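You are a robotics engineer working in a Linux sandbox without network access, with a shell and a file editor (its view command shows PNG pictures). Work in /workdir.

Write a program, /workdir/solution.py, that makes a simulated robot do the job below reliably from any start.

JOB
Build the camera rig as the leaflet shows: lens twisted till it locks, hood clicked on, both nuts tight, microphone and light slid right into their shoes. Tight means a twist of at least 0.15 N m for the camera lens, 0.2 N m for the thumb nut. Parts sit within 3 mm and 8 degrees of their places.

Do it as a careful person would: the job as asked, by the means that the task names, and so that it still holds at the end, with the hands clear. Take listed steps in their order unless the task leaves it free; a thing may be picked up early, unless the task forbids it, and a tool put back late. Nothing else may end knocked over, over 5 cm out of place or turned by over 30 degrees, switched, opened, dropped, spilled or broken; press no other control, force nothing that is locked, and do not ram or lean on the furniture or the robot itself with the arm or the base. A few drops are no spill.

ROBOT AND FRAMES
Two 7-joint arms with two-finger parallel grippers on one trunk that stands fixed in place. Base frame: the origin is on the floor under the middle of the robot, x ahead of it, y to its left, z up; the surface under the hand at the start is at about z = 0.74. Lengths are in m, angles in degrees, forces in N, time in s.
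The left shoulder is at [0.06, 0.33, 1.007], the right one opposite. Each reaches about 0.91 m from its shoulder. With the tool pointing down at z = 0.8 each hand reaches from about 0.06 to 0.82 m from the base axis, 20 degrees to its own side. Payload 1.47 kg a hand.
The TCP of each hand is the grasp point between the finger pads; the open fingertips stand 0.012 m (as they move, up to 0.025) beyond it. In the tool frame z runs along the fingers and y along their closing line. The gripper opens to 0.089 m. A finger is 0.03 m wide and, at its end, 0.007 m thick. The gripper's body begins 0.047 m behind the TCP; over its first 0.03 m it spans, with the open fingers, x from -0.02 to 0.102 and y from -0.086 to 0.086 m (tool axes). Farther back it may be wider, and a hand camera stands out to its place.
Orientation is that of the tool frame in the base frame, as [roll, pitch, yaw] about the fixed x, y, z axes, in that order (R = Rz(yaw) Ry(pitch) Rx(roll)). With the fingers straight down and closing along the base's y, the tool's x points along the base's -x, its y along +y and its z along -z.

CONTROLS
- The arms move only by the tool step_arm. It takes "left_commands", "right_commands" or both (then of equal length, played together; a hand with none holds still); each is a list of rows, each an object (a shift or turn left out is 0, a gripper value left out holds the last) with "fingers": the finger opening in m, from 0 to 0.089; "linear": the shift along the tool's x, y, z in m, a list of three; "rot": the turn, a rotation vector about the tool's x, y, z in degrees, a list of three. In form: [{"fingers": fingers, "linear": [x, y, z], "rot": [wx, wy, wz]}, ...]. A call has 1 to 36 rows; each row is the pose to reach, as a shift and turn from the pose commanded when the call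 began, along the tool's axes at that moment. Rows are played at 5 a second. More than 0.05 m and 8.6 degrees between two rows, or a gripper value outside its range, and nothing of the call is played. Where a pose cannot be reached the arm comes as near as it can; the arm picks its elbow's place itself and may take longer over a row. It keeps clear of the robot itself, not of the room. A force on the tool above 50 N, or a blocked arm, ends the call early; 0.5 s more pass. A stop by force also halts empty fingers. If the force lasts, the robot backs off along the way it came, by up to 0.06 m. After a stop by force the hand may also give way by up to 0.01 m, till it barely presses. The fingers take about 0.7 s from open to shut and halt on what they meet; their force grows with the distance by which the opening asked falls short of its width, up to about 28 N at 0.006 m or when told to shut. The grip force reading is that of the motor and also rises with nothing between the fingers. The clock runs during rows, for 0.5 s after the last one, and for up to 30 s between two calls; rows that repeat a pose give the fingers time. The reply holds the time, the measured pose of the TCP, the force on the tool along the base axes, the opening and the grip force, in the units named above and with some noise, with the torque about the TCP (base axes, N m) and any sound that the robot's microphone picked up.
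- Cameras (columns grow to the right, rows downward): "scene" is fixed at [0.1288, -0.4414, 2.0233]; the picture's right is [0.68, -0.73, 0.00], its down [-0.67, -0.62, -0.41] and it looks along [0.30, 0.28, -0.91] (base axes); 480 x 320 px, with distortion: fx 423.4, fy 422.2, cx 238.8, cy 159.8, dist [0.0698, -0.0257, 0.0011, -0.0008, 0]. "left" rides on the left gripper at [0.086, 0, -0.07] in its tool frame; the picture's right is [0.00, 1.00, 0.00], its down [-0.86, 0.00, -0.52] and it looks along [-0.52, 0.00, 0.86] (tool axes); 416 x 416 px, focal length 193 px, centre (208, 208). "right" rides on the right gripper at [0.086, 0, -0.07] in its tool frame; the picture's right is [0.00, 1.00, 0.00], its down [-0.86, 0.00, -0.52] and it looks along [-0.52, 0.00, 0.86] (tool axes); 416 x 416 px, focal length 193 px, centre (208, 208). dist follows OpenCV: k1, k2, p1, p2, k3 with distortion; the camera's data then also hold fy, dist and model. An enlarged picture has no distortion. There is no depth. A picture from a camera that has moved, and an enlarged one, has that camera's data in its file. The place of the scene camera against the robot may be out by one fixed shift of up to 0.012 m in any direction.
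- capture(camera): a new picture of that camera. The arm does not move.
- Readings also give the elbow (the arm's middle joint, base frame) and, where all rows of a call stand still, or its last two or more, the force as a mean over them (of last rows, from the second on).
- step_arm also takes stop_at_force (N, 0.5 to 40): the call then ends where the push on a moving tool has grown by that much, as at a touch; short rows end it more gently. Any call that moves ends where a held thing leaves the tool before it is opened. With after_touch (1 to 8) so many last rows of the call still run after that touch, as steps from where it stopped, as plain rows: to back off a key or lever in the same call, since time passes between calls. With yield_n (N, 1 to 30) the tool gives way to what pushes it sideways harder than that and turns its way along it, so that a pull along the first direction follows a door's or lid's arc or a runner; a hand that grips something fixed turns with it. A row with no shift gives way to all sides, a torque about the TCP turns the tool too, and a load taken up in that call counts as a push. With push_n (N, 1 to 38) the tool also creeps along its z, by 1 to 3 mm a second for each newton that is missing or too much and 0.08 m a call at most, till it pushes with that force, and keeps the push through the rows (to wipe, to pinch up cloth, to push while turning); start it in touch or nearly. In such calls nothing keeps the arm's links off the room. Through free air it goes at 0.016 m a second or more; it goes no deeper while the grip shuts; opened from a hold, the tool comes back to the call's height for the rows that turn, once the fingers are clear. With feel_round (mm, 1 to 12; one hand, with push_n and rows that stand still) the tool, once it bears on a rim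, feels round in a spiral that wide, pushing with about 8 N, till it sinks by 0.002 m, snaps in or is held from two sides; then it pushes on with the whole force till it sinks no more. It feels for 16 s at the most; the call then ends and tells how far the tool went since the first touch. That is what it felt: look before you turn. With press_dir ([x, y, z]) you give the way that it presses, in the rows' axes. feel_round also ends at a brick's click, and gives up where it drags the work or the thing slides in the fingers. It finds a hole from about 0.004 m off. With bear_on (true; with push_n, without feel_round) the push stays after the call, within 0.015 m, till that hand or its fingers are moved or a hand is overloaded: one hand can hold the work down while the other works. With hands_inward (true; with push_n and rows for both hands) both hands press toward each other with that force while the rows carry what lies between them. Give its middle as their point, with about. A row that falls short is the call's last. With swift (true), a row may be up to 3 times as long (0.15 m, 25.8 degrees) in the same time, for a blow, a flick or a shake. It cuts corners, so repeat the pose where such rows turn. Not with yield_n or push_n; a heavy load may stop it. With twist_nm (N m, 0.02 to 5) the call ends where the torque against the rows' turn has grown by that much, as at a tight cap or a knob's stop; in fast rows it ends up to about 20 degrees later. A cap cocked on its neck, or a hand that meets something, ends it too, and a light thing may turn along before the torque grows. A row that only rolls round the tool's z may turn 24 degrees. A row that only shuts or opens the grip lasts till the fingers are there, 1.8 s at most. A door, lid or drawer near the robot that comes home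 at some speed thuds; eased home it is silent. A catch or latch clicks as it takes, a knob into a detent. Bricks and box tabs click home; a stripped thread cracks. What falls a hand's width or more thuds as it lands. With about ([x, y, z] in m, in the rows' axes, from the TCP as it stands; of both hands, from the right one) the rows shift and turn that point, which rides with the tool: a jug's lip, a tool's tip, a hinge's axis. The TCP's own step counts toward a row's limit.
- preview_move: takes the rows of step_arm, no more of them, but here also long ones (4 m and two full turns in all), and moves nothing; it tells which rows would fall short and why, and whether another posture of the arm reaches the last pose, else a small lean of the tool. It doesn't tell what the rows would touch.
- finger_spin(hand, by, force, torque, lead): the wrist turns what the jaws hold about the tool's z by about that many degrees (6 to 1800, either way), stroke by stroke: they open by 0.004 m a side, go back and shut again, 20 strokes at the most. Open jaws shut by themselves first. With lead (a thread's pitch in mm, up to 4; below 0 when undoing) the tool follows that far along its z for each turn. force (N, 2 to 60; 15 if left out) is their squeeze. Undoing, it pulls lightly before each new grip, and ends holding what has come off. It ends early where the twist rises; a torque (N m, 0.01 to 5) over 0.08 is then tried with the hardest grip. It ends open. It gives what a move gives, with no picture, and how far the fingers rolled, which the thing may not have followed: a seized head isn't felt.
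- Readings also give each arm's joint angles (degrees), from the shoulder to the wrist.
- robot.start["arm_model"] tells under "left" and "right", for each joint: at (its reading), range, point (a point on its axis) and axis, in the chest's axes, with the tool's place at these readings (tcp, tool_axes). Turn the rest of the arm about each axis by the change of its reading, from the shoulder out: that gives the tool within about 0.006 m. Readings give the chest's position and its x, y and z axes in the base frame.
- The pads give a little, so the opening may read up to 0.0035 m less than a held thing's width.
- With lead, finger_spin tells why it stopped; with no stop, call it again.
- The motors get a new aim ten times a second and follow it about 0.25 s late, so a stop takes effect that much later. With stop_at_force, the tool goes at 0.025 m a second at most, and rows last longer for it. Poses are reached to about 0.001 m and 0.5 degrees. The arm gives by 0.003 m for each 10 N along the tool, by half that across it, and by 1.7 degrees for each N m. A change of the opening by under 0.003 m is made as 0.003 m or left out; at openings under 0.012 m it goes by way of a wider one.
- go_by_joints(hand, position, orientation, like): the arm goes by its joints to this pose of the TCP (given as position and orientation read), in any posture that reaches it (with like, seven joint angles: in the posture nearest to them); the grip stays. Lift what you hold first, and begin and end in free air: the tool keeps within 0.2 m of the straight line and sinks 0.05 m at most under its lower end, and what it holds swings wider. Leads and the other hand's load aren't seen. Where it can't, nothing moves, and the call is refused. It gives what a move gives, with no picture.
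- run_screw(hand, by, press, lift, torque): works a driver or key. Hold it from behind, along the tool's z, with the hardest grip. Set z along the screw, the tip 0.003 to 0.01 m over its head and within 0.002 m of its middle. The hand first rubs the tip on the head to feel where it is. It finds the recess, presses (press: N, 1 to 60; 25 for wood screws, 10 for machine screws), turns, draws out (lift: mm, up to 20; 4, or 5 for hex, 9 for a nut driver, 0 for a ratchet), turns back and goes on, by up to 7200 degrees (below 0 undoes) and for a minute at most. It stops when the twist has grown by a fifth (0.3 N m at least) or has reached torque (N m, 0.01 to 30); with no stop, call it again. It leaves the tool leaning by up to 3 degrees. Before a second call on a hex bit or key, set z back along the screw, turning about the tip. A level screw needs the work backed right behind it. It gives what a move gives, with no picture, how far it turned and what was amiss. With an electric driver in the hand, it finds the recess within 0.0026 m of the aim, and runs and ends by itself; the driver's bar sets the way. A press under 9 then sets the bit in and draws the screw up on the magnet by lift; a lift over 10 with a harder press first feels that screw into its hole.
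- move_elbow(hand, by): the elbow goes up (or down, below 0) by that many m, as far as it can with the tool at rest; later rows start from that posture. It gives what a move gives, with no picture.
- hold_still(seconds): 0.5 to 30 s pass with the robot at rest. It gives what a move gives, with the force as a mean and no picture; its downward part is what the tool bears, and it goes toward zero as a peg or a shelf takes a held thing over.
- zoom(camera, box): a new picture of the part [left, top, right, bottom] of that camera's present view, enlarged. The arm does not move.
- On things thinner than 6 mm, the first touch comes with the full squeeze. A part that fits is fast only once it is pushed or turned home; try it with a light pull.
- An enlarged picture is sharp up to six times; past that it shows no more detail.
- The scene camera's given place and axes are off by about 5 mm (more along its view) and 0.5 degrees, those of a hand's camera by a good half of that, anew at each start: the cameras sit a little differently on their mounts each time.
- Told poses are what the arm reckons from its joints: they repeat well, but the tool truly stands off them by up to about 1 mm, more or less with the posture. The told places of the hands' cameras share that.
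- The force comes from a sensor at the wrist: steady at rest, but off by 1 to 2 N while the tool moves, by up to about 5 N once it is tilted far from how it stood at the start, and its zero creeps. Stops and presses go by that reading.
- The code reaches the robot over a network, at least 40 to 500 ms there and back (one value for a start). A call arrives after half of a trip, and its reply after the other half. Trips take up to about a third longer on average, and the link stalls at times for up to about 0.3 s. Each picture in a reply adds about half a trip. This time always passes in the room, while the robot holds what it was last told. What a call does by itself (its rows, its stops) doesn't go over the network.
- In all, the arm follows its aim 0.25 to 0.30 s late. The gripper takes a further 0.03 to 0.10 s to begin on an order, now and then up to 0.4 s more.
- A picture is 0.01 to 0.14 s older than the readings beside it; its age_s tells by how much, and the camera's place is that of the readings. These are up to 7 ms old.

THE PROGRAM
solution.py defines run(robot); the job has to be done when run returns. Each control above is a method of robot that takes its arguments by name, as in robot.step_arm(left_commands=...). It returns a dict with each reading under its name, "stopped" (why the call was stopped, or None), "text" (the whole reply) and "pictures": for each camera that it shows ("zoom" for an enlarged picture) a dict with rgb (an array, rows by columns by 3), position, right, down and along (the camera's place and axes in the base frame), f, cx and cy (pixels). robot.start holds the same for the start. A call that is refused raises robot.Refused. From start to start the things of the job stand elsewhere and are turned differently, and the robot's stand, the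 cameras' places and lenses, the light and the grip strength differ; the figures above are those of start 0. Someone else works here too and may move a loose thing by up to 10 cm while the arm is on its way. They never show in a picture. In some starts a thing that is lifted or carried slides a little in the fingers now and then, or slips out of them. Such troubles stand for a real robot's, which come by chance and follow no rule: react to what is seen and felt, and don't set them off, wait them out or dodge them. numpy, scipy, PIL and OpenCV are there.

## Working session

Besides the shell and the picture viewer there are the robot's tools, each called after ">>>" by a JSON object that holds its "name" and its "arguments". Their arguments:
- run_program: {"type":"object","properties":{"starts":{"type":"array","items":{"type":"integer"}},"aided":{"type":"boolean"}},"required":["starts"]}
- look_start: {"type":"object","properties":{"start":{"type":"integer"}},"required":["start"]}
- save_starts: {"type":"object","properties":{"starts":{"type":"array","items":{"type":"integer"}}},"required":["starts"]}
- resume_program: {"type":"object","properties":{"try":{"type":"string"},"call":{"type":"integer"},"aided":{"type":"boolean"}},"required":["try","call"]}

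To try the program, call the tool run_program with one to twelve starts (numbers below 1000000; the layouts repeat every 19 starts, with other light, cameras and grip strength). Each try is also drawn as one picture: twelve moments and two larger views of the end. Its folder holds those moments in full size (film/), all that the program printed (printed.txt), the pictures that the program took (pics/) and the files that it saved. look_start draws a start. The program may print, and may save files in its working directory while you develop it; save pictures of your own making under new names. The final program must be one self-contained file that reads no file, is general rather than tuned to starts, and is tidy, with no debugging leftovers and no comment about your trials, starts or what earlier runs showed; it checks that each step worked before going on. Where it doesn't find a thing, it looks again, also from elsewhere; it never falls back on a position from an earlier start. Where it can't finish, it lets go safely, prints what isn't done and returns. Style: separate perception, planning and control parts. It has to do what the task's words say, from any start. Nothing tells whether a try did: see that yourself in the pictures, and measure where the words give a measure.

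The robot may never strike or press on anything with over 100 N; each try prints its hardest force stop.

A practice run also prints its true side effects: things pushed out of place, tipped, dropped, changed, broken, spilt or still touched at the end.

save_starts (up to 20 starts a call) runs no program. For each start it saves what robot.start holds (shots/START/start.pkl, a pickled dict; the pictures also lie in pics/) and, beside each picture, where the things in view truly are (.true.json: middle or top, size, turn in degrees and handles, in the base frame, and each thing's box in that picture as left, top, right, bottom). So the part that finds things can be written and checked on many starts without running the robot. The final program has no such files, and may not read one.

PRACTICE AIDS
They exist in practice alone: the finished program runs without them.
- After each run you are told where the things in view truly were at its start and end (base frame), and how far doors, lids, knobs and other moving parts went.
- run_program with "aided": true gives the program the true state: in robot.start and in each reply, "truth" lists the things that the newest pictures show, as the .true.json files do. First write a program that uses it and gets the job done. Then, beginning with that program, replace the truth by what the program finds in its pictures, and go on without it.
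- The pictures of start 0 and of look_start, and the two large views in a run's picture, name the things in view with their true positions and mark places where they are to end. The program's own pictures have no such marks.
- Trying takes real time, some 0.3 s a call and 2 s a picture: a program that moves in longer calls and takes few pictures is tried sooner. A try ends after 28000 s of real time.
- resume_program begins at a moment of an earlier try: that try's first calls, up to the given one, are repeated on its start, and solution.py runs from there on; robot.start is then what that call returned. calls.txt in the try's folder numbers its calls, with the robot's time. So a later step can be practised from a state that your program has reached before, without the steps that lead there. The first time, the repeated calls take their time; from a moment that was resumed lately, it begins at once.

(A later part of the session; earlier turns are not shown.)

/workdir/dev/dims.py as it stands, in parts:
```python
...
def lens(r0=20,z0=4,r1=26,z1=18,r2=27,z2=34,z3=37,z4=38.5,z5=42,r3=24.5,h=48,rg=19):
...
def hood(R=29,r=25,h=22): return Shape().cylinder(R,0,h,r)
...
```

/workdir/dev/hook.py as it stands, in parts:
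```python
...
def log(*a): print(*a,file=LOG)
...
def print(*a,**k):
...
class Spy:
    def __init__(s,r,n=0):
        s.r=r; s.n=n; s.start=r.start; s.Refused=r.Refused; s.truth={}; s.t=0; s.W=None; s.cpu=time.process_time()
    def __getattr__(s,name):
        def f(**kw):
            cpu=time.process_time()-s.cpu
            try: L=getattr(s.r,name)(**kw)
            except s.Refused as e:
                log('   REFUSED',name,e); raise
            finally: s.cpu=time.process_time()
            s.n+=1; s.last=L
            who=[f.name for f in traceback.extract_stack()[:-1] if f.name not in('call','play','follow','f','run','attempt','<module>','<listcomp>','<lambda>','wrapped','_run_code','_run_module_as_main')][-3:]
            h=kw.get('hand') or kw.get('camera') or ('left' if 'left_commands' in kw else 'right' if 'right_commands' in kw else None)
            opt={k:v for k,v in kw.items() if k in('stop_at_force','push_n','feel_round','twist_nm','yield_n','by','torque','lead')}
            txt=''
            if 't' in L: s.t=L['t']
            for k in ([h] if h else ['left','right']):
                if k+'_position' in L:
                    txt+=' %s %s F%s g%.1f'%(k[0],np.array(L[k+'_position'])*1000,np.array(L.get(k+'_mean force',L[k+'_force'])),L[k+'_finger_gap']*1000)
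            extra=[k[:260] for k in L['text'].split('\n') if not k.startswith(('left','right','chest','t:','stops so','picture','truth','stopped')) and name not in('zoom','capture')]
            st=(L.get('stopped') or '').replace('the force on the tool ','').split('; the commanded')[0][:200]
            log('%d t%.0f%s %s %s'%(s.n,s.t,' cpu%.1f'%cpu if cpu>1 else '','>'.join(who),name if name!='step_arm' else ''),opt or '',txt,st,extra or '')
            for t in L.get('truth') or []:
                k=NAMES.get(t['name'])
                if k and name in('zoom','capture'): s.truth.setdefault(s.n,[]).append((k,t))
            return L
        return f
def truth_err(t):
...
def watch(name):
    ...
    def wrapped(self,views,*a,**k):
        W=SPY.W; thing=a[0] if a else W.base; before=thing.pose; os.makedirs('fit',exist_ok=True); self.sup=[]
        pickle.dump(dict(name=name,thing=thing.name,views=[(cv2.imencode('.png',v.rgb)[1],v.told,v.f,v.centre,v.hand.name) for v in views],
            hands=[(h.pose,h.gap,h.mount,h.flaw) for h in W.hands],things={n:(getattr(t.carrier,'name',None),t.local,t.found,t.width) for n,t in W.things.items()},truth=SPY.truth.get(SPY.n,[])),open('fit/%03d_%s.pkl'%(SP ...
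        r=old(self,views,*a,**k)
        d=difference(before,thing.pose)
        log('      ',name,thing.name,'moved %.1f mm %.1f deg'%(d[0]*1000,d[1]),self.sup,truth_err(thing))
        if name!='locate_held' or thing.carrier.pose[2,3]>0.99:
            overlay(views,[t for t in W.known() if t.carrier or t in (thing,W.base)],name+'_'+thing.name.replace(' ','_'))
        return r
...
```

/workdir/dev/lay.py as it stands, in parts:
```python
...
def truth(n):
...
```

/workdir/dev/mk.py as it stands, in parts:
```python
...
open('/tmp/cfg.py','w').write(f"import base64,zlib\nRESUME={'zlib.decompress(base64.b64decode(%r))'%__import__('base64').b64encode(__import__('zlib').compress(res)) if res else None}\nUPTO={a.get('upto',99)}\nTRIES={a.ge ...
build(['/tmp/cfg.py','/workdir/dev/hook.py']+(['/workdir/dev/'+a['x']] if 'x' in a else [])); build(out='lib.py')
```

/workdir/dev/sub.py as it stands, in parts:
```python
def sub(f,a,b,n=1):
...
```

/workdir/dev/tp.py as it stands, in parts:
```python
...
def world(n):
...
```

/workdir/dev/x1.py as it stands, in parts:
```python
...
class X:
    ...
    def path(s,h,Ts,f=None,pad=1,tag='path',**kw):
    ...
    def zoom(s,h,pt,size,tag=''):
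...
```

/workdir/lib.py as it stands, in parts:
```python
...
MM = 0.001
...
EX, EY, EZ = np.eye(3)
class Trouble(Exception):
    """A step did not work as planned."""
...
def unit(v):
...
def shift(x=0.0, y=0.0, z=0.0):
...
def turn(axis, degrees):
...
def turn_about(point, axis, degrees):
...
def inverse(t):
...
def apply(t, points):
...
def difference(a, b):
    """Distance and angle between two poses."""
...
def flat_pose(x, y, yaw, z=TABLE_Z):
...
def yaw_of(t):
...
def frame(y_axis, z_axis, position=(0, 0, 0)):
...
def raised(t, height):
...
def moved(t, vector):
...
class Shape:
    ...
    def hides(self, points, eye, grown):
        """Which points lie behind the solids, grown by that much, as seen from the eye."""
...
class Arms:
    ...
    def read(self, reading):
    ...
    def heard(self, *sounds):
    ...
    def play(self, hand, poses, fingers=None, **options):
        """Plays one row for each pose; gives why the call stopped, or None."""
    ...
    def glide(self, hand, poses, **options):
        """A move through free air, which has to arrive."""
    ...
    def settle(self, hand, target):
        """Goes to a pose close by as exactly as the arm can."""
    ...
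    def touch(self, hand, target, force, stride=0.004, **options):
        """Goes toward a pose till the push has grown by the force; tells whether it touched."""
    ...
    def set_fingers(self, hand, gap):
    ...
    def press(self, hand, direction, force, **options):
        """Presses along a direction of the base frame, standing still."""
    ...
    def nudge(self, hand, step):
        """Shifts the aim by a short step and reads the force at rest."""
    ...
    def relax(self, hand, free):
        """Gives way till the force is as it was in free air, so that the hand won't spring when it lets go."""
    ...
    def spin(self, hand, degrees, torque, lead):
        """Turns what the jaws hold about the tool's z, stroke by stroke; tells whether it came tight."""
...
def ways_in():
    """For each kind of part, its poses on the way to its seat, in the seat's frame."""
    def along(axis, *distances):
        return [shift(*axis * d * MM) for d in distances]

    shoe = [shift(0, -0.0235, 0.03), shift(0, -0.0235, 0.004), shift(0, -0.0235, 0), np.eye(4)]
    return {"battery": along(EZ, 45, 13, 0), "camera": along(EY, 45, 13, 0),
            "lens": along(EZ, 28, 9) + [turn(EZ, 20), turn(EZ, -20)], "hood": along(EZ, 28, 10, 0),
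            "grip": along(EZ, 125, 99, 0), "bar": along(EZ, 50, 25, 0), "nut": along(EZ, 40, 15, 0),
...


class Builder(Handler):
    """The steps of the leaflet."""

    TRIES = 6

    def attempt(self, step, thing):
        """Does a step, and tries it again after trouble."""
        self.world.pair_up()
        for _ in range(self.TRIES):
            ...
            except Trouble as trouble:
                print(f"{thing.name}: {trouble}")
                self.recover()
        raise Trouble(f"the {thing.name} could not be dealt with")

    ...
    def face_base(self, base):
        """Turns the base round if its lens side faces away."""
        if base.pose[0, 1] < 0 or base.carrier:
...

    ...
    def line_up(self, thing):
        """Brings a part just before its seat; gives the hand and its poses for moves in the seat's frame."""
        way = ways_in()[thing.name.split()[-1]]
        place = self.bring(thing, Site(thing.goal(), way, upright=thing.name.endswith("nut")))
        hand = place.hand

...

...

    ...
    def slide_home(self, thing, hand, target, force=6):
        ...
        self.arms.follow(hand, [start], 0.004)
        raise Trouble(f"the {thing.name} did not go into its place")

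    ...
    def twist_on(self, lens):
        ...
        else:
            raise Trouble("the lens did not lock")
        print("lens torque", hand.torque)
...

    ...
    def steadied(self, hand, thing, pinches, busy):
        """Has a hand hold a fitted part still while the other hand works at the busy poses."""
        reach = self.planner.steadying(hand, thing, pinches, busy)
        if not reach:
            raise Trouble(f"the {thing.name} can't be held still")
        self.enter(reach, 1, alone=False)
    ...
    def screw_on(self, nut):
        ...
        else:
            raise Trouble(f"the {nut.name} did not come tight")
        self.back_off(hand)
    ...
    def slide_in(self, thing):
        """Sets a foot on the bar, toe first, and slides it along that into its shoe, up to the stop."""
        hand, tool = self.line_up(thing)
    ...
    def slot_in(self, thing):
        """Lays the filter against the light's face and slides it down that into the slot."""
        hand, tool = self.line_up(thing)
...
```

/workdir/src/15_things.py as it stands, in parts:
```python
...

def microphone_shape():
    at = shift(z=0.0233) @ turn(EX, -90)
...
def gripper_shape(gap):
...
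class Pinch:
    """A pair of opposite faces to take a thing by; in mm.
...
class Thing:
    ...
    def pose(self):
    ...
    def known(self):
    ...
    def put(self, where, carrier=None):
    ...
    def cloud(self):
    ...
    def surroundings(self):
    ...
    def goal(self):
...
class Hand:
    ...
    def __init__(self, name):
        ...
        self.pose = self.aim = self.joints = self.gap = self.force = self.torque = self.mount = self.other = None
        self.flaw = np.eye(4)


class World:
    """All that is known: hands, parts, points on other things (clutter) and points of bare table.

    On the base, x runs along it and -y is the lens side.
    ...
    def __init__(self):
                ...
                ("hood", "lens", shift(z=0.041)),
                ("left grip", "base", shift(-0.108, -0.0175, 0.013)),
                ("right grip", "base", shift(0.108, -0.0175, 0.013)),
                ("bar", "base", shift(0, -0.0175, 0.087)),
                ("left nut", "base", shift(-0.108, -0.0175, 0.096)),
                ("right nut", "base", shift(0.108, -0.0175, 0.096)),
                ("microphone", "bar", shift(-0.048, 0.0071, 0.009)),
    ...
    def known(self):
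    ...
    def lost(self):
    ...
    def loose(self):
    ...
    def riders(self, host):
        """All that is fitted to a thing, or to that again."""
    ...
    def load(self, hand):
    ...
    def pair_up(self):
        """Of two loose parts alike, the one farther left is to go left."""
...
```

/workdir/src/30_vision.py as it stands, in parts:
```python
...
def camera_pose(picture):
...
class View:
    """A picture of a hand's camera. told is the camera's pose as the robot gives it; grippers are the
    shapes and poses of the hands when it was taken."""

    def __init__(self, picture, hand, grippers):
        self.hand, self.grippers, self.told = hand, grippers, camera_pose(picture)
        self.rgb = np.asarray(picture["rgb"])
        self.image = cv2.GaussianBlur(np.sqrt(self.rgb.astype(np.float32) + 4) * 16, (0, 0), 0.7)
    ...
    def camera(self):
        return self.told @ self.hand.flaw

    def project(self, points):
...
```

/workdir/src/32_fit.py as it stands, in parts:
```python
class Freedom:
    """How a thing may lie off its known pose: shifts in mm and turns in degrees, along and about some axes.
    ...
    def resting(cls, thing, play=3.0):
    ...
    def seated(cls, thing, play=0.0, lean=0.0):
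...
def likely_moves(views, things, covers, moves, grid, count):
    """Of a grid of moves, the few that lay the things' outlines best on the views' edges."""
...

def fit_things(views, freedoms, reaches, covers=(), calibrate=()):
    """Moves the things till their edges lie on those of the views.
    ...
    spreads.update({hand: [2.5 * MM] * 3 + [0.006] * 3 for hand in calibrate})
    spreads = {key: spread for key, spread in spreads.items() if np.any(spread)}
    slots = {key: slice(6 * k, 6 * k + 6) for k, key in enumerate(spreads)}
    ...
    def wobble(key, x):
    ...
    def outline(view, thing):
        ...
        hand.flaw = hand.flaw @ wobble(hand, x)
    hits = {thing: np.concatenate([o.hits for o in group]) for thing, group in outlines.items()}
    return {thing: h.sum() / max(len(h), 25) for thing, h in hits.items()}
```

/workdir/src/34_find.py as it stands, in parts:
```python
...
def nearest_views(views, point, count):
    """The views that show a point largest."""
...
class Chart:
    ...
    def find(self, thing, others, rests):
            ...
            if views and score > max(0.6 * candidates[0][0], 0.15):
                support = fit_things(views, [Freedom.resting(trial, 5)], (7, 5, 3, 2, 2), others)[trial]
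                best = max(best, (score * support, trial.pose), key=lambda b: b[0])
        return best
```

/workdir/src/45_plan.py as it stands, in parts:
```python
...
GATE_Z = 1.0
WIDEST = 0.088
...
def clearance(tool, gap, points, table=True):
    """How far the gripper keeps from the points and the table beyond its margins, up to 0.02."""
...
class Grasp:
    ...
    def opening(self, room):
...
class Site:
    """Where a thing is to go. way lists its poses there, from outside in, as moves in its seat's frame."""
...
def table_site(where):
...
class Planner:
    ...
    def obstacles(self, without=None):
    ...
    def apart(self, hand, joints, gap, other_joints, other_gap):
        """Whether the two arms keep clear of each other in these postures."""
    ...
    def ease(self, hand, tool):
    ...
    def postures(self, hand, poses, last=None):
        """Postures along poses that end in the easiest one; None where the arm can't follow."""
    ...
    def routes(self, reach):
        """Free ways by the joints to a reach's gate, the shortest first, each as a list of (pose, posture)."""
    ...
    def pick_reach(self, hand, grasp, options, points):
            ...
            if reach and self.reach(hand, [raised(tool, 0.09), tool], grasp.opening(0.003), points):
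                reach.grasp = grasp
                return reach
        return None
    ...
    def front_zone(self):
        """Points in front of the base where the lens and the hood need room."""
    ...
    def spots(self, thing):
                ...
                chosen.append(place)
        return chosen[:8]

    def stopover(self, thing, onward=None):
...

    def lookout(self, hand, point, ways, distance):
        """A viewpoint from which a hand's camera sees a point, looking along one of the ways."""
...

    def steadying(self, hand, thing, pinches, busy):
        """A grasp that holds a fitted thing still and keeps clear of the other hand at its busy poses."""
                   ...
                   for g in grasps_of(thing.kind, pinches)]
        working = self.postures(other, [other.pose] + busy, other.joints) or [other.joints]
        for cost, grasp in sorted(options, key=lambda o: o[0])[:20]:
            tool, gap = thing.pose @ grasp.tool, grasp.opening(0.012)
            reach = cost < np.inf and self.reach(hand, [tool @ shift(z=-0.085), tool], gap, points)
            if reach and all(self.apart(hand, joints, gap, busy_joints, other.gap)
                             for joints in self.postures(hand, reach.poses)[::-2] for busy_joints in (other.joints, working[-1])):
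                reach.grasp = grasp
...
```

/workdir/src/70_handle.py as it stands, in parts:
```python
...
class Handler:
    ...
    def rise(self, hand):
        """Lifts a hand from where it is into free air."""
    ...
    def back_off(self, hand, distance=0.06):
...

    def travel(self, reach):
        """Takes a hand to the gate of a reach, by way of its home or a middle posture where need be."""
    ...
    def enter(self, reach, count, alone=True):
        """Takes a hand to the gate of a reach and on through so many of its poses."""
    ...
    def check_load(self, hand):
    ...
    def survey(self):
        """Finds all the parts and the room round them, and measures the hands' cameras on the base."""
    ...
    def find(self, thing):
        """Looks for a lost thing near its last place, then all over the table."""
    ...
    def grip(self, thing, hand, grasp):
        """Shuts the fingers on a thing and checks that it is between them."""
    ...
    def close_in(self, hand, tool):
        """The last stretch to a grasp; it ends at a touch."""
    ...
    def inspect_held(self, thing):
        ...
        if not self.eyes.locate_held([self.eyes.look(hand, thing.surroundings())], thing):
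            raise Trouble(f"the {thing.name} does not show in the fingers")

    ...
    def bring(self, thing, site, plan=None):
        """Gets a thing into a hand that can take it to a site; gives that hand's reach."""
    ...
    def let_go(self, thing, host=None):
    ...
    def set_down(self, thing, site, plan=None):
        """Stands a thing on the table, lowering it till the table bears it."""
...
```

View /workdir/pics/m.png

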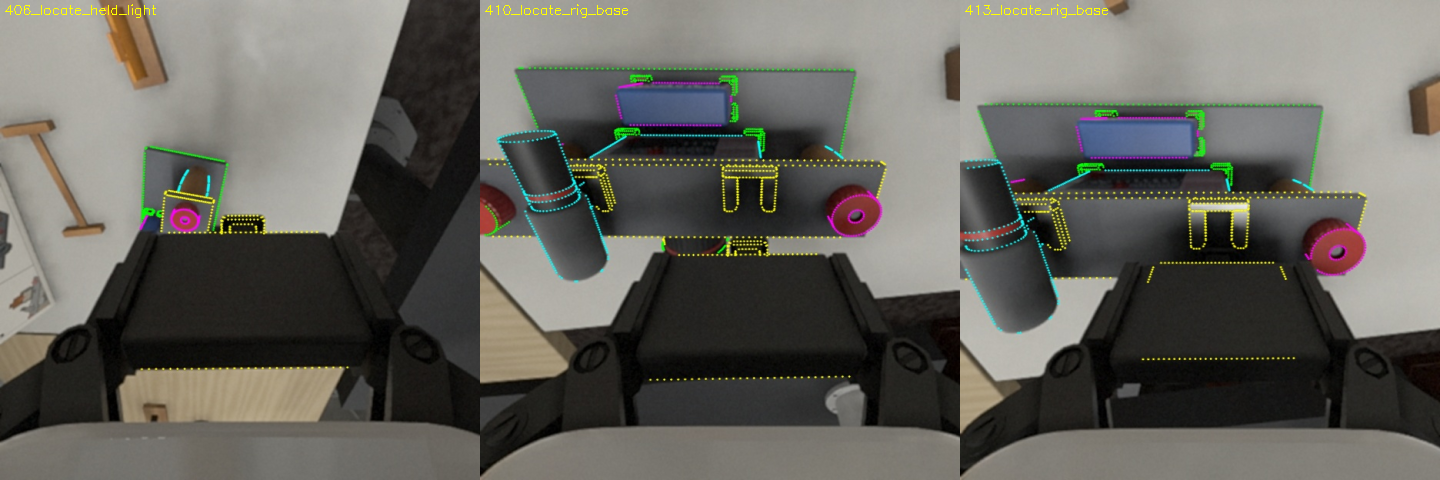

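```bash
cd /workdir && cat > src/36_eyes.py <<'EOF'


class Eyes:
    """Takes pictures with the hands' cameras and keeps the world's poses true to them."""

    SEEN, DOUBT = 0.5, 0.08
    NEAR = (2.5, 1.8, 1.2, 0.8)

    def __init__(self, robot, world):
        self.robot, self.world = robot, world
        for hand in world.hands:
            hand.mount = inverse(hand.pose) @ camera_pose(robot.start["pictures"][hand.name])

    def look(self, hand, points=None):
        """A view from a hand: all of its picture, or an enlarged part that holds the points."""
        if points is None:
            picture = self.robot.capture(camera=hand.name)["pictures"][hand.name]
        else:
            wide = self.robot.start["pictures"][hand.name]
            size = len(wide["rgb"])
            seen = apply(inverse(hand.pose @ hand.mount), points)
            pixels = np.clip(seen[:, :2] / np.maximum(seen[:, 2:], 0.02) * wide["f"] + size / 2, 0, size)
            side = int(np.clip(1.15 * np.ptp(pixels, axis=0).max() + 16, 70, size))
            left, top = (int(v) for v in np.clip((pixels.min(0) + pixels.max(0) - side) / 2, 0, size - side))
            picture = self.robot.zoom(camera=hand.name, box=[left, top, left + side, top + side])["pictures"]["zoom"]
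        hand.pose = camera_pose(picture) @ inverse(hand.mount)
        return View(picture, hand, [(gripper_shape(round(h.gap, 3)), h.pose) for h in self.world.hands])

    def fit(self, views, freedom, reaches=NEAR, more=(), align=False):
        """Fits a thing together with what is fitted to it; more are freedoms of such parts."""
        rigid = [Freedom.seated(t) for t in self.world.riders(freedom.thing) if t not in [f.thing for f in more]]
        return fit_things(views, [freedom, *more, *rigid], reaches, self.world.known(), align=align)

    def track(self, views, thing, freedom, play, span, degrees):
        """Fits a thing where it should be and at the likeliest poses round that; gives the support.

        Another pose has to fit clearly better to be believed.
        """
        here, things = thing.pose, [thing] + self.world.riders(thing)
        hits = self.fit(views, freedom(thing, play))[None]
        best, where = support(hits), thing.pose
        needed = best + self.DOUBT
        for enough in (0.98, 0.9):
            if needed > enough:
                break
            thing.put(where, thing.carrier)
            moves = likely_moves(views, things, self.world.known(), *freedom(thing).moves(span, degrees), 5)
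            for start in moves @ where:
                if np.abs(apply(start, thing.kind.cloud) - apply(where, thing.kind.cloud)).max() > 1.5 * MM:
                    thing.put(start, thing.carrier)
                    self.fit(views, freedom(thing, 2.0))
                    found = support(self.fit(views, freedom(thing, 1.0))[None], len(hits))
                    if found > needed:
                        needed, best, where = found, found, thing.pose
        thing.put(where if best > self.SEEN else here, thing.carrier)
        return best

    def locate(self, views, thing):
        """Measures a thing on the table near its known pose, either way round; tells whether it is there."""
        best = self.track(views, thing, Freedom.resting, 3.0, 14, 12)
        if thing.kind.fold == 1 and thing is not self.world.base:
            here = thing.pose
            thing.put(turn_about(thing.middle(), EZ, 180) @ here)
            turned = self.track(views, thing, Freedom.resting, 3.0, 6, 4)
            if turned <= best:
                thing.put(here)
            best = max(best, turned)
        return best > self.SEEN

    def locate_held(self, views, thing):
        """Measures how a thing lies in the fingers, where it may have slid or swung; tells whether it shows."""
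        return self.track(views, thing, Freedom.held, 0.7, 14, 30) > self.SEEN

    def locate_rig(self, views):
        """Measures the base with all that is fitted to it, and aligns the views on it; tells whether it shows."""
        base = self.world.base
        base.put(flat_pose(*base.pose[:2, 3], yaw_of(base.pose)))
        seen = self.track(views, base, Freedom.resting, 1.5, 12, 5) > self.SEEN
        if seen:
            self.fit(views, Freedom.resting(base, 0.5), align=True)
        return seen

    def misplacement(self, views, part):
        """How far from its seat the views show a fitted part, in metres and degrees; None if they don't show it."""
        hits = self.fit(views, Freedom.resting(self.world.base, 0.3), (3.5,) + self.NEAR, [Freedom.seated(part, 2, 2)])
        middle = shift(*part.kind.middle)
        offset, part.local = difference(part.seat @ middle, part.local @ middle), part.seat
        self.sup = [round(support(hits[part]), 2), round(offset[0] * 1000, 1), round(offset[1], 1)]
        return offset if support(hits[part]) > self.SEEN else None

    def missed(self, views, thing):
        """Whether wide views that should show a thing on the table don't."""
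        near, here = nearest_views(views, thing.middle(), 3), thing.pose
        if len(near) < 2:
            return False
        hits = self.fit(near, Freedom.resting(thing, 1.5), (2.5, 2))[None]
        thing.put(here)
        return support(hits) < 0.4

    def calibrate(self, views):
        """Fits how the cameras truly sit on the hands, from views of the base; tells whether they agree."""
        for reaches in ((13, 10, 7, 4, 3), (4,) + self.NEAR):
            hits = fit_things(views, [Freedom.resting(self.world.base, 5)], reaches, calibrate={v.hand for v in views})
        return support(hits[None]) > 0.68

    def search(self, chart, things, rests=None):
        """Finds lost things in a chart, the large ones first; those that don't show stay lost."""
        for thing in sorted(things, key=lambda t: -t.kind.radius):
            merit, where = chart.find(thing, self.world.known(), thing.kind.rests[:rests])
            if merit > 0.3:
                thing.put(where)
EOF
python3 - <<'EOF'
import sys; sys.path.insert(0,'dev')
from sub import sub
s=open('src/32_fit.py').read()
a=s.index("def fit_things(")
s=s[:a]+'''def support(hits, expected=0):
    """The share of an outline's points that lie on edges."""
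    return hits.sum() / max(len(hits), expected, 25)


def fit_things(views, freedoms, reaches, covers=(), calibrate=(), align=False):
    """Moves the things till their edges lie on those of the views; a thing takes along what is fitted to it.

    Each view but the first may be off by its arm's own error, which align corrects for good. The cameras
    of the hands named under calibrate are fitted, too. Gives how well each point of an outline lies on an
    edge, for each thing and (under None) for all of them.
    """
    spreads = {f.thing: f.spread for f in freedoms}
    spreads.update({view: view.doubt * np.repeat((MM, 0.002), 3) for view in views[1:]})
    spreads.update({hand: [2.5 * MM] * 3 + [0.006] * 3 for hand in calibrate})
'''+s[s.index("    spreads = {key: spread for key"):s.index("    hits = {thing: np.conc")]+'''    for view in views[1:] if align else ():
        view.error, view.doubt = view.error @ wobble(view, x), 0.05
    return {thing: np.concatenate([o.hits for o in group]) for thing, group in outlines.items()}
'''
s=s.replace("    return chosen\n","    return np.array(chosen)\n")
open('src/32_fit.py','w').write(s)
sub('30_vision.py',"        return self.told @ self.hand.flaw\n","        return self.told @ self.hand.flaw @ self.error\n")
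sub('30_vision.py',"        self.rgb = np.asarray(picture","        self.error, self.doubt = np.eye(4), 0.5\n        self.rgb = np.asarray(picture")
sub('30_vision.py','''told is the camera's pose as the robot gives it; grippers are the
    shapes and poses of the hands when it was taken."""''','''

    told is the camera's pose as the robot gives it, error the known part of the arm's error in that, and
    doubt the size of the rest in mm. grippers are the shapes and poses of the hands when it was taken.
    """''')
sub('30_vision.py',"camera. \n","camera.\n")
sub('34_find.py','''                support = fit_things(views, [Freedom.resting(trial, 5)], (7, 5, 3, 2, 2), others)[trial]
                best = max(best, (score * support, trial.pose), key=lambda b: b[0])''','''                hits = fit_things(views, [Freedom.resting(trial, 5)], (7, 5, 3, 2, 2), others)[trial]
                best = max(best, (score * support(hits), trial.pose), key=lambda b: b[0])''')
s=open('src/45_plan.py').read()
a=s.index("    def lookout("); b=s.index("    def steadying(")
s=s[:a]+'''    def insight(self, thing, tool, eye):
        """How much a view from an eye tells of a held thing's sliding and swinging, as a matrix."""
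        at = tool @ thing.local
        points, across = thing.shape.outline(apply(inverse(at), eye))
        points, across = apply(thing.local, points), across @ thing.local[:3, :3].T
        covers = [(t.shape, t.pose) for t in self.world.known() if t.fitted]
        for shape, where in covers + [(gripper_shape(round(thing.carrier.gap, 3)), tool)]:
            shown = ~shape.hides(apply(inverse(where) @ tool, points), apply(inverse(where), eye), MM)
            points, across = points[shown], across[shown]
        slopes = np.column_stack([across[:, ::2], np.cross(points, across)[:, 1] / 0.03])
        return slopes.T @ slopes

    def keeps_apart(self, reach, busy):
        """Whether a reach keeps clear of the other arm, where that is and at its busy poses."""
        hand, other = reach.hand, reach.hand.other
        working = [self.kin[other].best(tool, other.joints, 40)[0] for tool in busy]
        return all(self.apart(hand, joints, reach.gap, others, other.gap) for joints in self.postures(hand, reach.poses)[::-2]
                   for others in [other.joints] + working if others is not None)

    def lookout(self, hand, thing, busy):
        """A viewpoint that adds most to what the other hand's camera sees of its load, at its first busy pose."""
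        target, points, options = apply(busy[0] @ thing.local, thing.kind.middle), self.obstacles(), []
        own = self.insight(thing, busy[0], (busy[0] @ hand.other.mount)[:3, 3]) + np.eye(3)
        for heading, dip in itertools.product(range(0, 360, 30), (25, 45)):
            way = (turn(EZ, heading) @ turn(EY, dip))[:3, 0]
            if way[0] > -0.5 and way[1] * hand.side < 0.5:
                gain = np.log(np.linalg.det(own + self.insight(thing, busy[0], target - 0.3 * way)))
                for roll, distance in itertools.product(range(0, 360, 45), (0.27, 0.35)):
                    camera = frame(-EZ, way, target - distance * way) @ turn(EZ, roll) @ turn(EX, -20)
                    tool = camera @ inverse(hand.mount)
                    if tool[2, 2] < -0.2:
                        options.append((0.6 * self.ease(hand, tool) - gain + 5 * distance, tool))
        for cost, tool in sorted(options, key=lambda o: o[0])[:40]:
            reach = cost < np.inf and clearance(tool, WIDEST, points) > 0.019 and self.reach(hand, [tool], WIDEST, points)
            if reach and self.keeps_apart(reach, busy) and next(self.routes(reach), None):
                return reach
        return None

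'''+s[b:]
a=s.index("        working = self.postures(other, [other.pose]"); b=s.index("                reach.grasp = grasp\n                return reach",a)
s=s[:a]+'''        for cost, grasp in sorted(options, key=lambda o: o[0])[:20]:
            tool, gap = thing.pose @ grasp.tool, grasp.opening(0.012)
            reach = cost < np.inf and self.reach(hand, [tool @ shift(z=-0.085), tool], gap, points)
            if reach and self.keeps_apart(reach, busy):
'''+s[b:]
open('src/45_plan.py','w').write(s)
EOF
cat > src/80_job.py <<'EOF'


# ======================================================================================
# Control: joining parts
# ======================================================================================

def ways_in():
    """For each kind of part, its poses on the way to its seat, in the seat's frame."""
    def along(axis, *distances):
        return [shift(*axis * d * MM) for d in distances]

    shoe = [shift(0, -0.0235, 0.03), shift(0, -0.0235, 0.005), shift(0, -0.0235, 0), np.eye(4)]
    return {"battery": along(EZ, 45, 13, 0), "camera": along(EY, 45, 13, 0),
            "lens": along(EZ, 28, 9) + [turn(EZ, 20), turn(EZ, -20)], "hood": along(EZ, 28, 10, 0),
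            "grip": along(EZ, 125, 99, 0), "bar": along(EZ, 50, 25, 0), "nut": along(EZ, 40, 15, 0),
            "microphone": shoe, "light": shoe, "filter": [shift(0, -0.003, 0.07), shift(0, -0.003, 0.047), np.eye(4)]}


class Fitter(Handler):
    """Joins a part to the rig, in one of the ways that the leaflet shows, and checks the joint."""

    LENS_TWIST, NUT_TWIST = 0.3, 0.35
    CAMERA_HOLDS = tuple(Pinch((x, 19, 22), EZ, 44, (14, 8)) for x in (-45, 45))

    def __init__(self, robot):
        super().__init__(robot)
        self.watching = False

    # ---- lining up

    def views_of(self, thing, hand):
        """Pictures of a part and its seat by the hand at work, and by the other one if it is watching."""
        area = np.vstack([thing.surroundings(), apply(thing.goal(), thing.kind.cloud), thing.host.cloud()])
        views = [self.eyes.look(h, area) for h in ((hand, hand.other) if self.watching else (hand,))]
        if not self.eyes.locate_rig(views):
            self.doubt_rig = True
            raise Trouble("the base does not show where it was")
        return views

    def sight(self, thing):
        """Measures a held part and the rig in the same pictures."""
        self.check_load(thing.carrier)
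        if not self.eyes.locate_held(self.views_of(thing, thing.carrier), thing):
            raise Trouble(f"the {thing.name} does not show in the fingers")

    def post_watch(self, thing, busy):
        """Brings the free hand's camera to a place from which it sees the work from another side."""
        reach = self.planner.lookout(thing.carrier.other, thing, busy)
        self.watching = reach is not None
        if reach:
            self.enter(reach, 1, alone=False)

    @contextlib.contextmanager
    def lined_up(self, thing):
        """Brings a part just before its seat; gives the hand and its poses for moves in the seat's frame.

        After trouble, the hand leaves by the way it came.
        """
        way = ways_in()[thing.name.split()[-1]]
        place = self.bring(thing, Site(thing.goal(), way, upright=thing.name.endswith("nut")))
        hand = place.hand

        def tool(move):
            return thing.goal() @ move @ place.twin @ inverse(thing.local)

        self.enter(place, 0)
        self.arms.glide(hand, [tool(way[0])], stride=0.015)
        self.post_watch(thing, [tool(way[1]), tool(way[-1]), tool(way[-1]) @ shift(z=-0.06), place.poses[0]])
        self.sight(thing)
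        self.arms.glide(hand, [tool(way[0])], stride=0.01)
        outside = hand.aim
        try:
            self.arms.touch(hand, tool(way[1]), 4)
            self.sight(thing)
            self.arms.settle(hand, tool(way[1]))
            yield hand, tool
        except Trouble:
            if thing.carrier is hand:
                self.arms.touch(hand, outside, 8, 0.005)
            else:
                self.withdraw(hand)
            raise

    @contextlib.contextmanager
    def steadied(self, hand, thing, pinches, busy):
        """Has a hand hold a fitted part still while the other hand works at the busy poses."""
        reach = self.planner.steadying(hand, thing, pinches, busy)
        if not reach:
            raise Trouble(f"the {thing.name} can't be held still")
        self.enter(reach, 1, alone=False)
        self.close_in(hand, reach.poses[-1])
        self.grip(thing, hand, reach.grasp)
        self.watching = True
        try:
            yield
        finally:
            self.withdraw(hand)
            self.rise(hand)

    # ---- pushing and checking

    def slide_home(self, thing, hand, target, force=5):
        """Moves a part straight into a loose seat till it bears there; on the rim, it feels for the way in."""
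        direction, start, free = unit(target[:3, 3] - hand.aim[:3, 3]), hand.aim, hand.force
        for search in (3, 3, 5, None):
            short = (target - hand.pose)[:3, 3] @ direction
            touched = self.arms.touch(hand, moved(hand.aim, (max(short, 0) + 0.007) * direction), force)
            self.check_load(hand)
            short = (target - hand.pose)[:3, 3] @ direction
            if -0.004 < short < 0.002 and (touched or (free - hand.force) @ direction > 1.5):
                return
            if short < 0 or not search:
                break
            self.arms.press(hand, direction, 8, feel_round=search)
            self.arms.relax(hand, free)
        self.arms.touch(hand, start, 8)
        raise Trouble(f"the {thing.name} did not go into its place")

    def shove(self, hand, direction, free, limit, step):
        """Pushes step by step till a catch is heard or the push reaches a limit; tells whether either came."""
        for _ in range(14):
            if self.arms.heard("snap", "click") or (free - hand.force) @ direction > limit:
                return True
            self.arms.nudge(hand, step * direction)
        return False

    def confirm(self, thing, hand):
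        """Checks in pictures that a part sits in its place."""
        offset = self.eyes.misplacement(self.views_of(thing, hand), thing)
        if offset is None or offset[0] > 3 * MM or offset[1] > 8:
            print("CONFIRM FAILED", thing.name, offset)

    # ---- the kinds of joint

    def drop_in(self, thing):
        """Lowers a part into its brackets or over the posts."""
        with self.lined_up(thing) as (hand, tool):
            free = hand.force
            self.slide_home(thing, hand, tool(np.eye(4)))
            self.arms.relax(hand, free * (1, 1, 0))
            self.let_go(thing, thing.host)
        self.confirm(thing, hand)

    def twist_on(self, lens):
        """Pushes the lens into the mount and turns it clockwise, stroke by stroke, till it is tight."""
        with self.lined_up(lens) as (hand, tool):
            self.arms.glide(hand, [tool(shift(z=0.009) @ turn(EZ, 20))], sweep=4)
            self.slide_home(lens, hand, tool(turn(EZ, 20)), 3)
            centre, axis, start = lens.pose[:3, 3], lens.pose[:3, 2], hand.aim
            stroke = [turn_about(centre, axis, -a) @ start for a in np.arange(3, 41, 3)]
            for _ in range(6):
                slack = hand.moment(centre, axis)
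                self.arms.play(hand, stroke + stroke[-1:] * 2, twist_nm=0.2)
                for _ in range(8):
                    twist = hand.moment(centre, axis) - slack
                    print("twist", twist)
                    if not 0.1 < twist < self.LENS_TWIST:
                        break
                    self.arms.play(hand, [turn_about(centre, axis, -2) @ hand.aim] * 4)
                if twist >= self.LENS_TWIST:
                    break
                if lens.carrier is hand and not self.holds_fast(hand, axis):
                    raise Trouble("the lens did not catch in its mount")
                lens.put(lens.goal(), lens.host)
                self.arms.set_fingers(hand, lens.width + 0.01)
                self.arms.glide(hand, [start], sweep=5)
                self.arms.set_fingers(hand, 0)
            else:
                raise Trouble("the lens did not lock")
            self.let_go(lens, lens.host)
        self.confirm(lens, hand)

    def holds_fast(self, hand, direction):
        """Tries a joint with a light pull."""
        before = hand.force
        self.arms.nudge(hand, 0.003 * direction)
        pull = (before - hand.force) @ direction
        print("pull", pull, hand.force)
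        self.arms.nudge(hand, -0.003 * direction)
        return pull > 1.0

    def click_on(self, hood):
        """Pushes the hood onto the lens till it clicks, while the other hand holds the camera."""
        with self.lined_up(hood) as (hand, tool):
            with self.steadied(hand.other, self.world.things["camera"], self.CAMERA_HOLDS, [tool(np.eye(4))]):
                self.sight(hood)
                self.arms.settle(hand, tool(shift(z=0.009)))
                free, inward = hand.force, -hood.goal()[:3, 2]
                self.slide_home(hood, hand, tool(shift(z=0.001)))
                self.shove(hand, inward, free, 32, 0.003)
                clicked = self.arms.heard("snap", "click")
                self.arms.relax(hand, free)
                if not clicked and not self.holds_fast(hand, -inward):
                    raise Trouble("the hood did not click")
                self.let_go(hood, hood.host)
        self.confirm(hood, hand)

    def screw_on(self, nut):
        """Sets a nut on its post's thread and spins it down tight."""
        with self.lined_up(nut) as (hand, tool):
            self.slide_home(nut, hand, tool(shift(z=0.007)), 4)
            nut.put(nut.goal(), nut.host)
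            for _ in range(6):
                if self.arms.spin(hand, 900, self.NUT_TWIST, 1.15):
                    break
                self.arms.settle(hand, moved(hand.aim, (nut.pose - hand.aim)[:3, 3] * (1, 1, 0)))
            else:
                raise Trouble(f"the {nut.name} did not come tight")
            self.back_off(hand)
        self.confirm(nut, hand)

    def slide_in(self, thing):
        """Sets a foot on the bar, toe first, and slides it along that into its shoe, up to the stop."""
        with self.lined_up(thing) as (hand, tool):
            free, along = hand.force, thing.goal()[:3, 1]
            for aside in (0, 0.002, -0.002):
                start = shift(aside, -0.0235, 0) @ turn_about((0, 0.01, 0), EX, -1)
                self.arms.settle(hand, tool(raised(start, 0.004)))
                if not self.arms.touch(hand, tool(raised(start, -0.005)), 2, 0.002):
                    raise Trouble(f"the {thing.name} did not meet the bar")
                self.arms.nudge(hand, -0.0006 * EZ)
                mouth = hand.aim
                self.arms.touch(hand, moved(mouth, 0.029 * along), 5, 0.002)
                stopped = self.shove(hand, along, free, 4.5, 0.001)
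                short = (tool(np.eye(4)) - hand.pose)[:3, 3] @ along
                self.arms.relax(hand, free)
                self.check_load(hand)
                if stopped and abs(short) < 0.003:
                    break
                self.arms.touch(hand, mouth, 6, 0.003)
            else:
                raise Trouble(f"the {thing.name} did not go into its shoe")
            self.let_go(thing, thing.host)
        self.confirm(thing, hand)

    def slot_in(self, thing):
        """Lays the filter against the light's face and slides it down that into the slot."""
        with self.lined_up(thing) as (hand, tool):
            self.arms.touch(hand, tool(shift(0, -0.003, 0.0375)), 4, 0.002)
            self.arms.touch(hand, tool(shift(0, 0.002, 0.0375)), 1.5, 0.001)
            print("face", (inverse(thing.goal()) @ thing.pose)[:3, 3] * 1000, hand.force)
            self.slide_home(thing, hand, raised(hand.aim, (tool(np.eye(4)) - hand.aim)[2, 3]), 4)
            self.let_go(thing, thing.host)
        self.confirm(thing, hand)


# ======================================================================================
# The job
# ======================================================================================

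class Builder(Fitter):
    """The steps of the leaflet."""

    TRIES = 6

    def attempt(self, step, thing):
        """Does a step, and tries it again after trouble."""
        self.world.pair_up()
        for _ in range(self.TRIES):
            try:
                for needed in (self.world.base, thing):
                    if not needed.known:
                        self.find(needed)
                return step(thing)
            except Trouble as trouble:
                print(f"{thing.name}: {trouble}")
                self.recover()
        raise Trouble(f"the {thing.name} could not be dealt with")

    def recover(self):
        if self.last_reach:
            self.planner.shunned.append((self.last_reach.hand, self.last_reach.poses[-1]))
        for hand in self.world.hands:
            with contextlib.suppress(Trouble):
                self.check_load(hand)
            with contextlib.suppress(Trouble):
                if not self.world.load(hand) and hand.pose[2, 3] < GATE_Z - 0.1:
                    self.withdraw(hand)
                self.rise(hand)

    def face_base(self, base):
        """Turns the base round if its lens side faces away."""
        if base.pose[0, 1] < 0 or base.carrier:
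            if not base.carrier:
                self.turned = base.pose @ turn(EZ, 180)
            self.set_down(base, table_site(self.turned))

    def clear_front(self, _):
        zone = cKDTree(self.planner.front_zone()[:, :2])
        for thing in self.world.loose():
            if thing.name not in ("base", "lens") and thing.known and zone.query(thing.cloud()[:, :2])[0].min() < 0.006:
                self.attempt(self.set_aside, thing)

    def steps(self):
        things = self.world.things
        return [(step, things[name]) for step, name in [
            (self.face_base, "base"), (self.drop_in, "battery"), (self.drop_in, "camera"), (self.clear_front, "base"),
            (self.twist_on, "lens"), (self.click_on, "hood"), (self.drop_in, "left grip"), (self.drop_in, "right grip"),
            (self.drop_in, "bar"), (self.screw_on, "left nut"), (self.screw_on, "right nut"),
            (self.slide_in, "microphone"), (self.slide_in, "light"), (self.slot_in, "filter")]]


def run(robot):
    builder = Builder(robot)
    builder.survey()
    for step, thing in builder.steps():
        builder.attempt(step, thing)
EOF
python3 - <<'EOF'
import sys; sys.path.insert(0,'dev')
from sub import sub
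sub('70_handle.py','''    def travel(self''','''    def withdraw(self, hand):
        """Opens an unladen hand a little and draws it back from whatever it is at."""
        self.arms.set_fingers(hand, min(hand.gap + 0.01, WIDEST))
        self.back_off(hand)

    def travel(self''')
sub('15_things.py','''        self.flaw = np.eye(4)
''','''        self.flaw = np.eye(4)

    def moment(self, point, axis):
        """The torque on the hand about an axis through a point."""
        return (self.torque + np.cross(self.pose[:3, 3] - point, self.force)) @ axis
''')
sub('/workdir/dev/hook.py','''            return L
''','''            if s.W and name in('zoom','capture'):
                for t in s.W.known():
                    c=[(np.linalg.norm(np.array(u['centre'])-t.middle()),u) for k,u in s.truth.get(s.n,[]) if k==t.name.split()[-1]]
                    if c:
                        d,u=min(c,key=lambda c:c[0]); two=t.name.endswith(('nut','grip')) and len(c)<2 and d>0.105
                        if d>(0.0035 if isinstance(t.carrier,Hand) else 0.007) and not two and abs(d-s.stale.get(t.name,0))>0.002 and s.n>30:
                            s.stale[t.name]=d; log('       STALE',t.name,'in hand' if isinstance(t.carrier,Hand) else '',(t.middle()-u['centre'])*1000,'tilt',u.get('tilt'))
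            return L
''')
sub('/workdir/dev/hook.py',"s.W=None;","s.W=None; s.stale={};")
sub('/workdir/dev/hook.py',"if name!='locate_held' or thing.carrier.pose[2,3]>0.99:","if name!='locate_rig' or not r:")
sub('/workdir/dev/hook.py',"'_run_module_as_main')","'_run_module_as_main','__enter__','__exit__')")
EOF
python3 dev/mk.py from=032_start0:12 tries=2
```

```text
resume 032_start0 call 394
```

>>> {"name": "resume_program", "arguments": {"try": "032_start0", "call": 394, "aided": true}}

```text
start 0: the program ran to its end; ended at 1196 s after 70 calls; force stops 0; side effects: none; picture: runs/033_start0/film.png
truly, at the start (base frame, m): rig base middle [0.572, -0.14, 0.793], turned -99.0 degrees; video camera middle [0.4, -0.078, 0.765], turned -86.0 degrees; battery pack middle [0.446, -0.419, 0.765], turned 166.0 degrees; top bar middle [0.732, -0.218, 0.762], turned -79.0 degrees; wooden grip middle [0.694, 0.041, 0.777], turned -29.0 degrees; wooden grip middle [0.355, 0.119, 0.777], turned -145.0 degrees; shotgun microphone middle [0.431, 0.054, 0.758], turned -16.0 degrees; video light middle [0.49, -0.338, 0.77], turned -176.0 degrees; amber filter middle [0.605, -0.397, 0.774], turned -74.0 degrees; camera lens middle [0.429, -0.186, 0.764], turned -81.0 degrees; lens hood middle [0.396, -0.28, 0.751], turned -34.0 degrees; thumb nut middle [0.58, 0.087, 0.747], turned -43.0 degrees; thumb nut middle [0.497, 0.06, 0.747], turned 124.0 degrees; large sail middle [0.455, -0.508, 0.784], turned -90.0 degrees; filter block middle [0.604, -0.397, 0.749], turned -74.0 degrees; large sail middle [0.455, -0.563, 0.784], turned -90.0 degrees
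truly, at the end (base frame, m): rig base middle [0.576, -0.145, 0.793], turned -99.0 degrees; battery pack middle [0.608, -0.15, 0.778], turned 81.0 degrees; top bar middle [0.559, -0.142, 0.835], turned -99.0 degrees; wooden grip middle [0.543, -0.249, 0.79], turned 172.0 degrees; wooden grip middle [0.576, -0.035, 0.79], turned 143.0 degrees; shotgun microphone middle [0.574, -0.096, 0.854], turned -99.0 degrees; video light middle [0.562, -0.191, 0.866], turned -98.0 degrees; amber filter middle [0.556, -0.19, 0.883], turned 82.0 degrees; camera lens middle [0.512, -0.135, 0.786], turned 81.0 degrees; lens hood middle [0.484, -0.131, 0.786], turned -99.0 degrees; thumb nut middle [0.575, -0.036, 0.843], turned -103.0 degrees; thumb nut middle [0.543, -0.249, 0.843], turned 94.0 degrees; bar rest middle [0.732, -0.218, 0.747], turned -79.0 degrees; filter block middle [0.604, -0.397, 0.749], turned -74.0 degrees; rig leaflet middle [0.901, -0.167, 0.873], turned -92.0 degrees; long mast middle [0.62, -0.515, 0.813], turned -90.0 degrees
face [ 0.22  1.73 37.61] [-1.1  0.   0. ]
real 129 cpu 30
```

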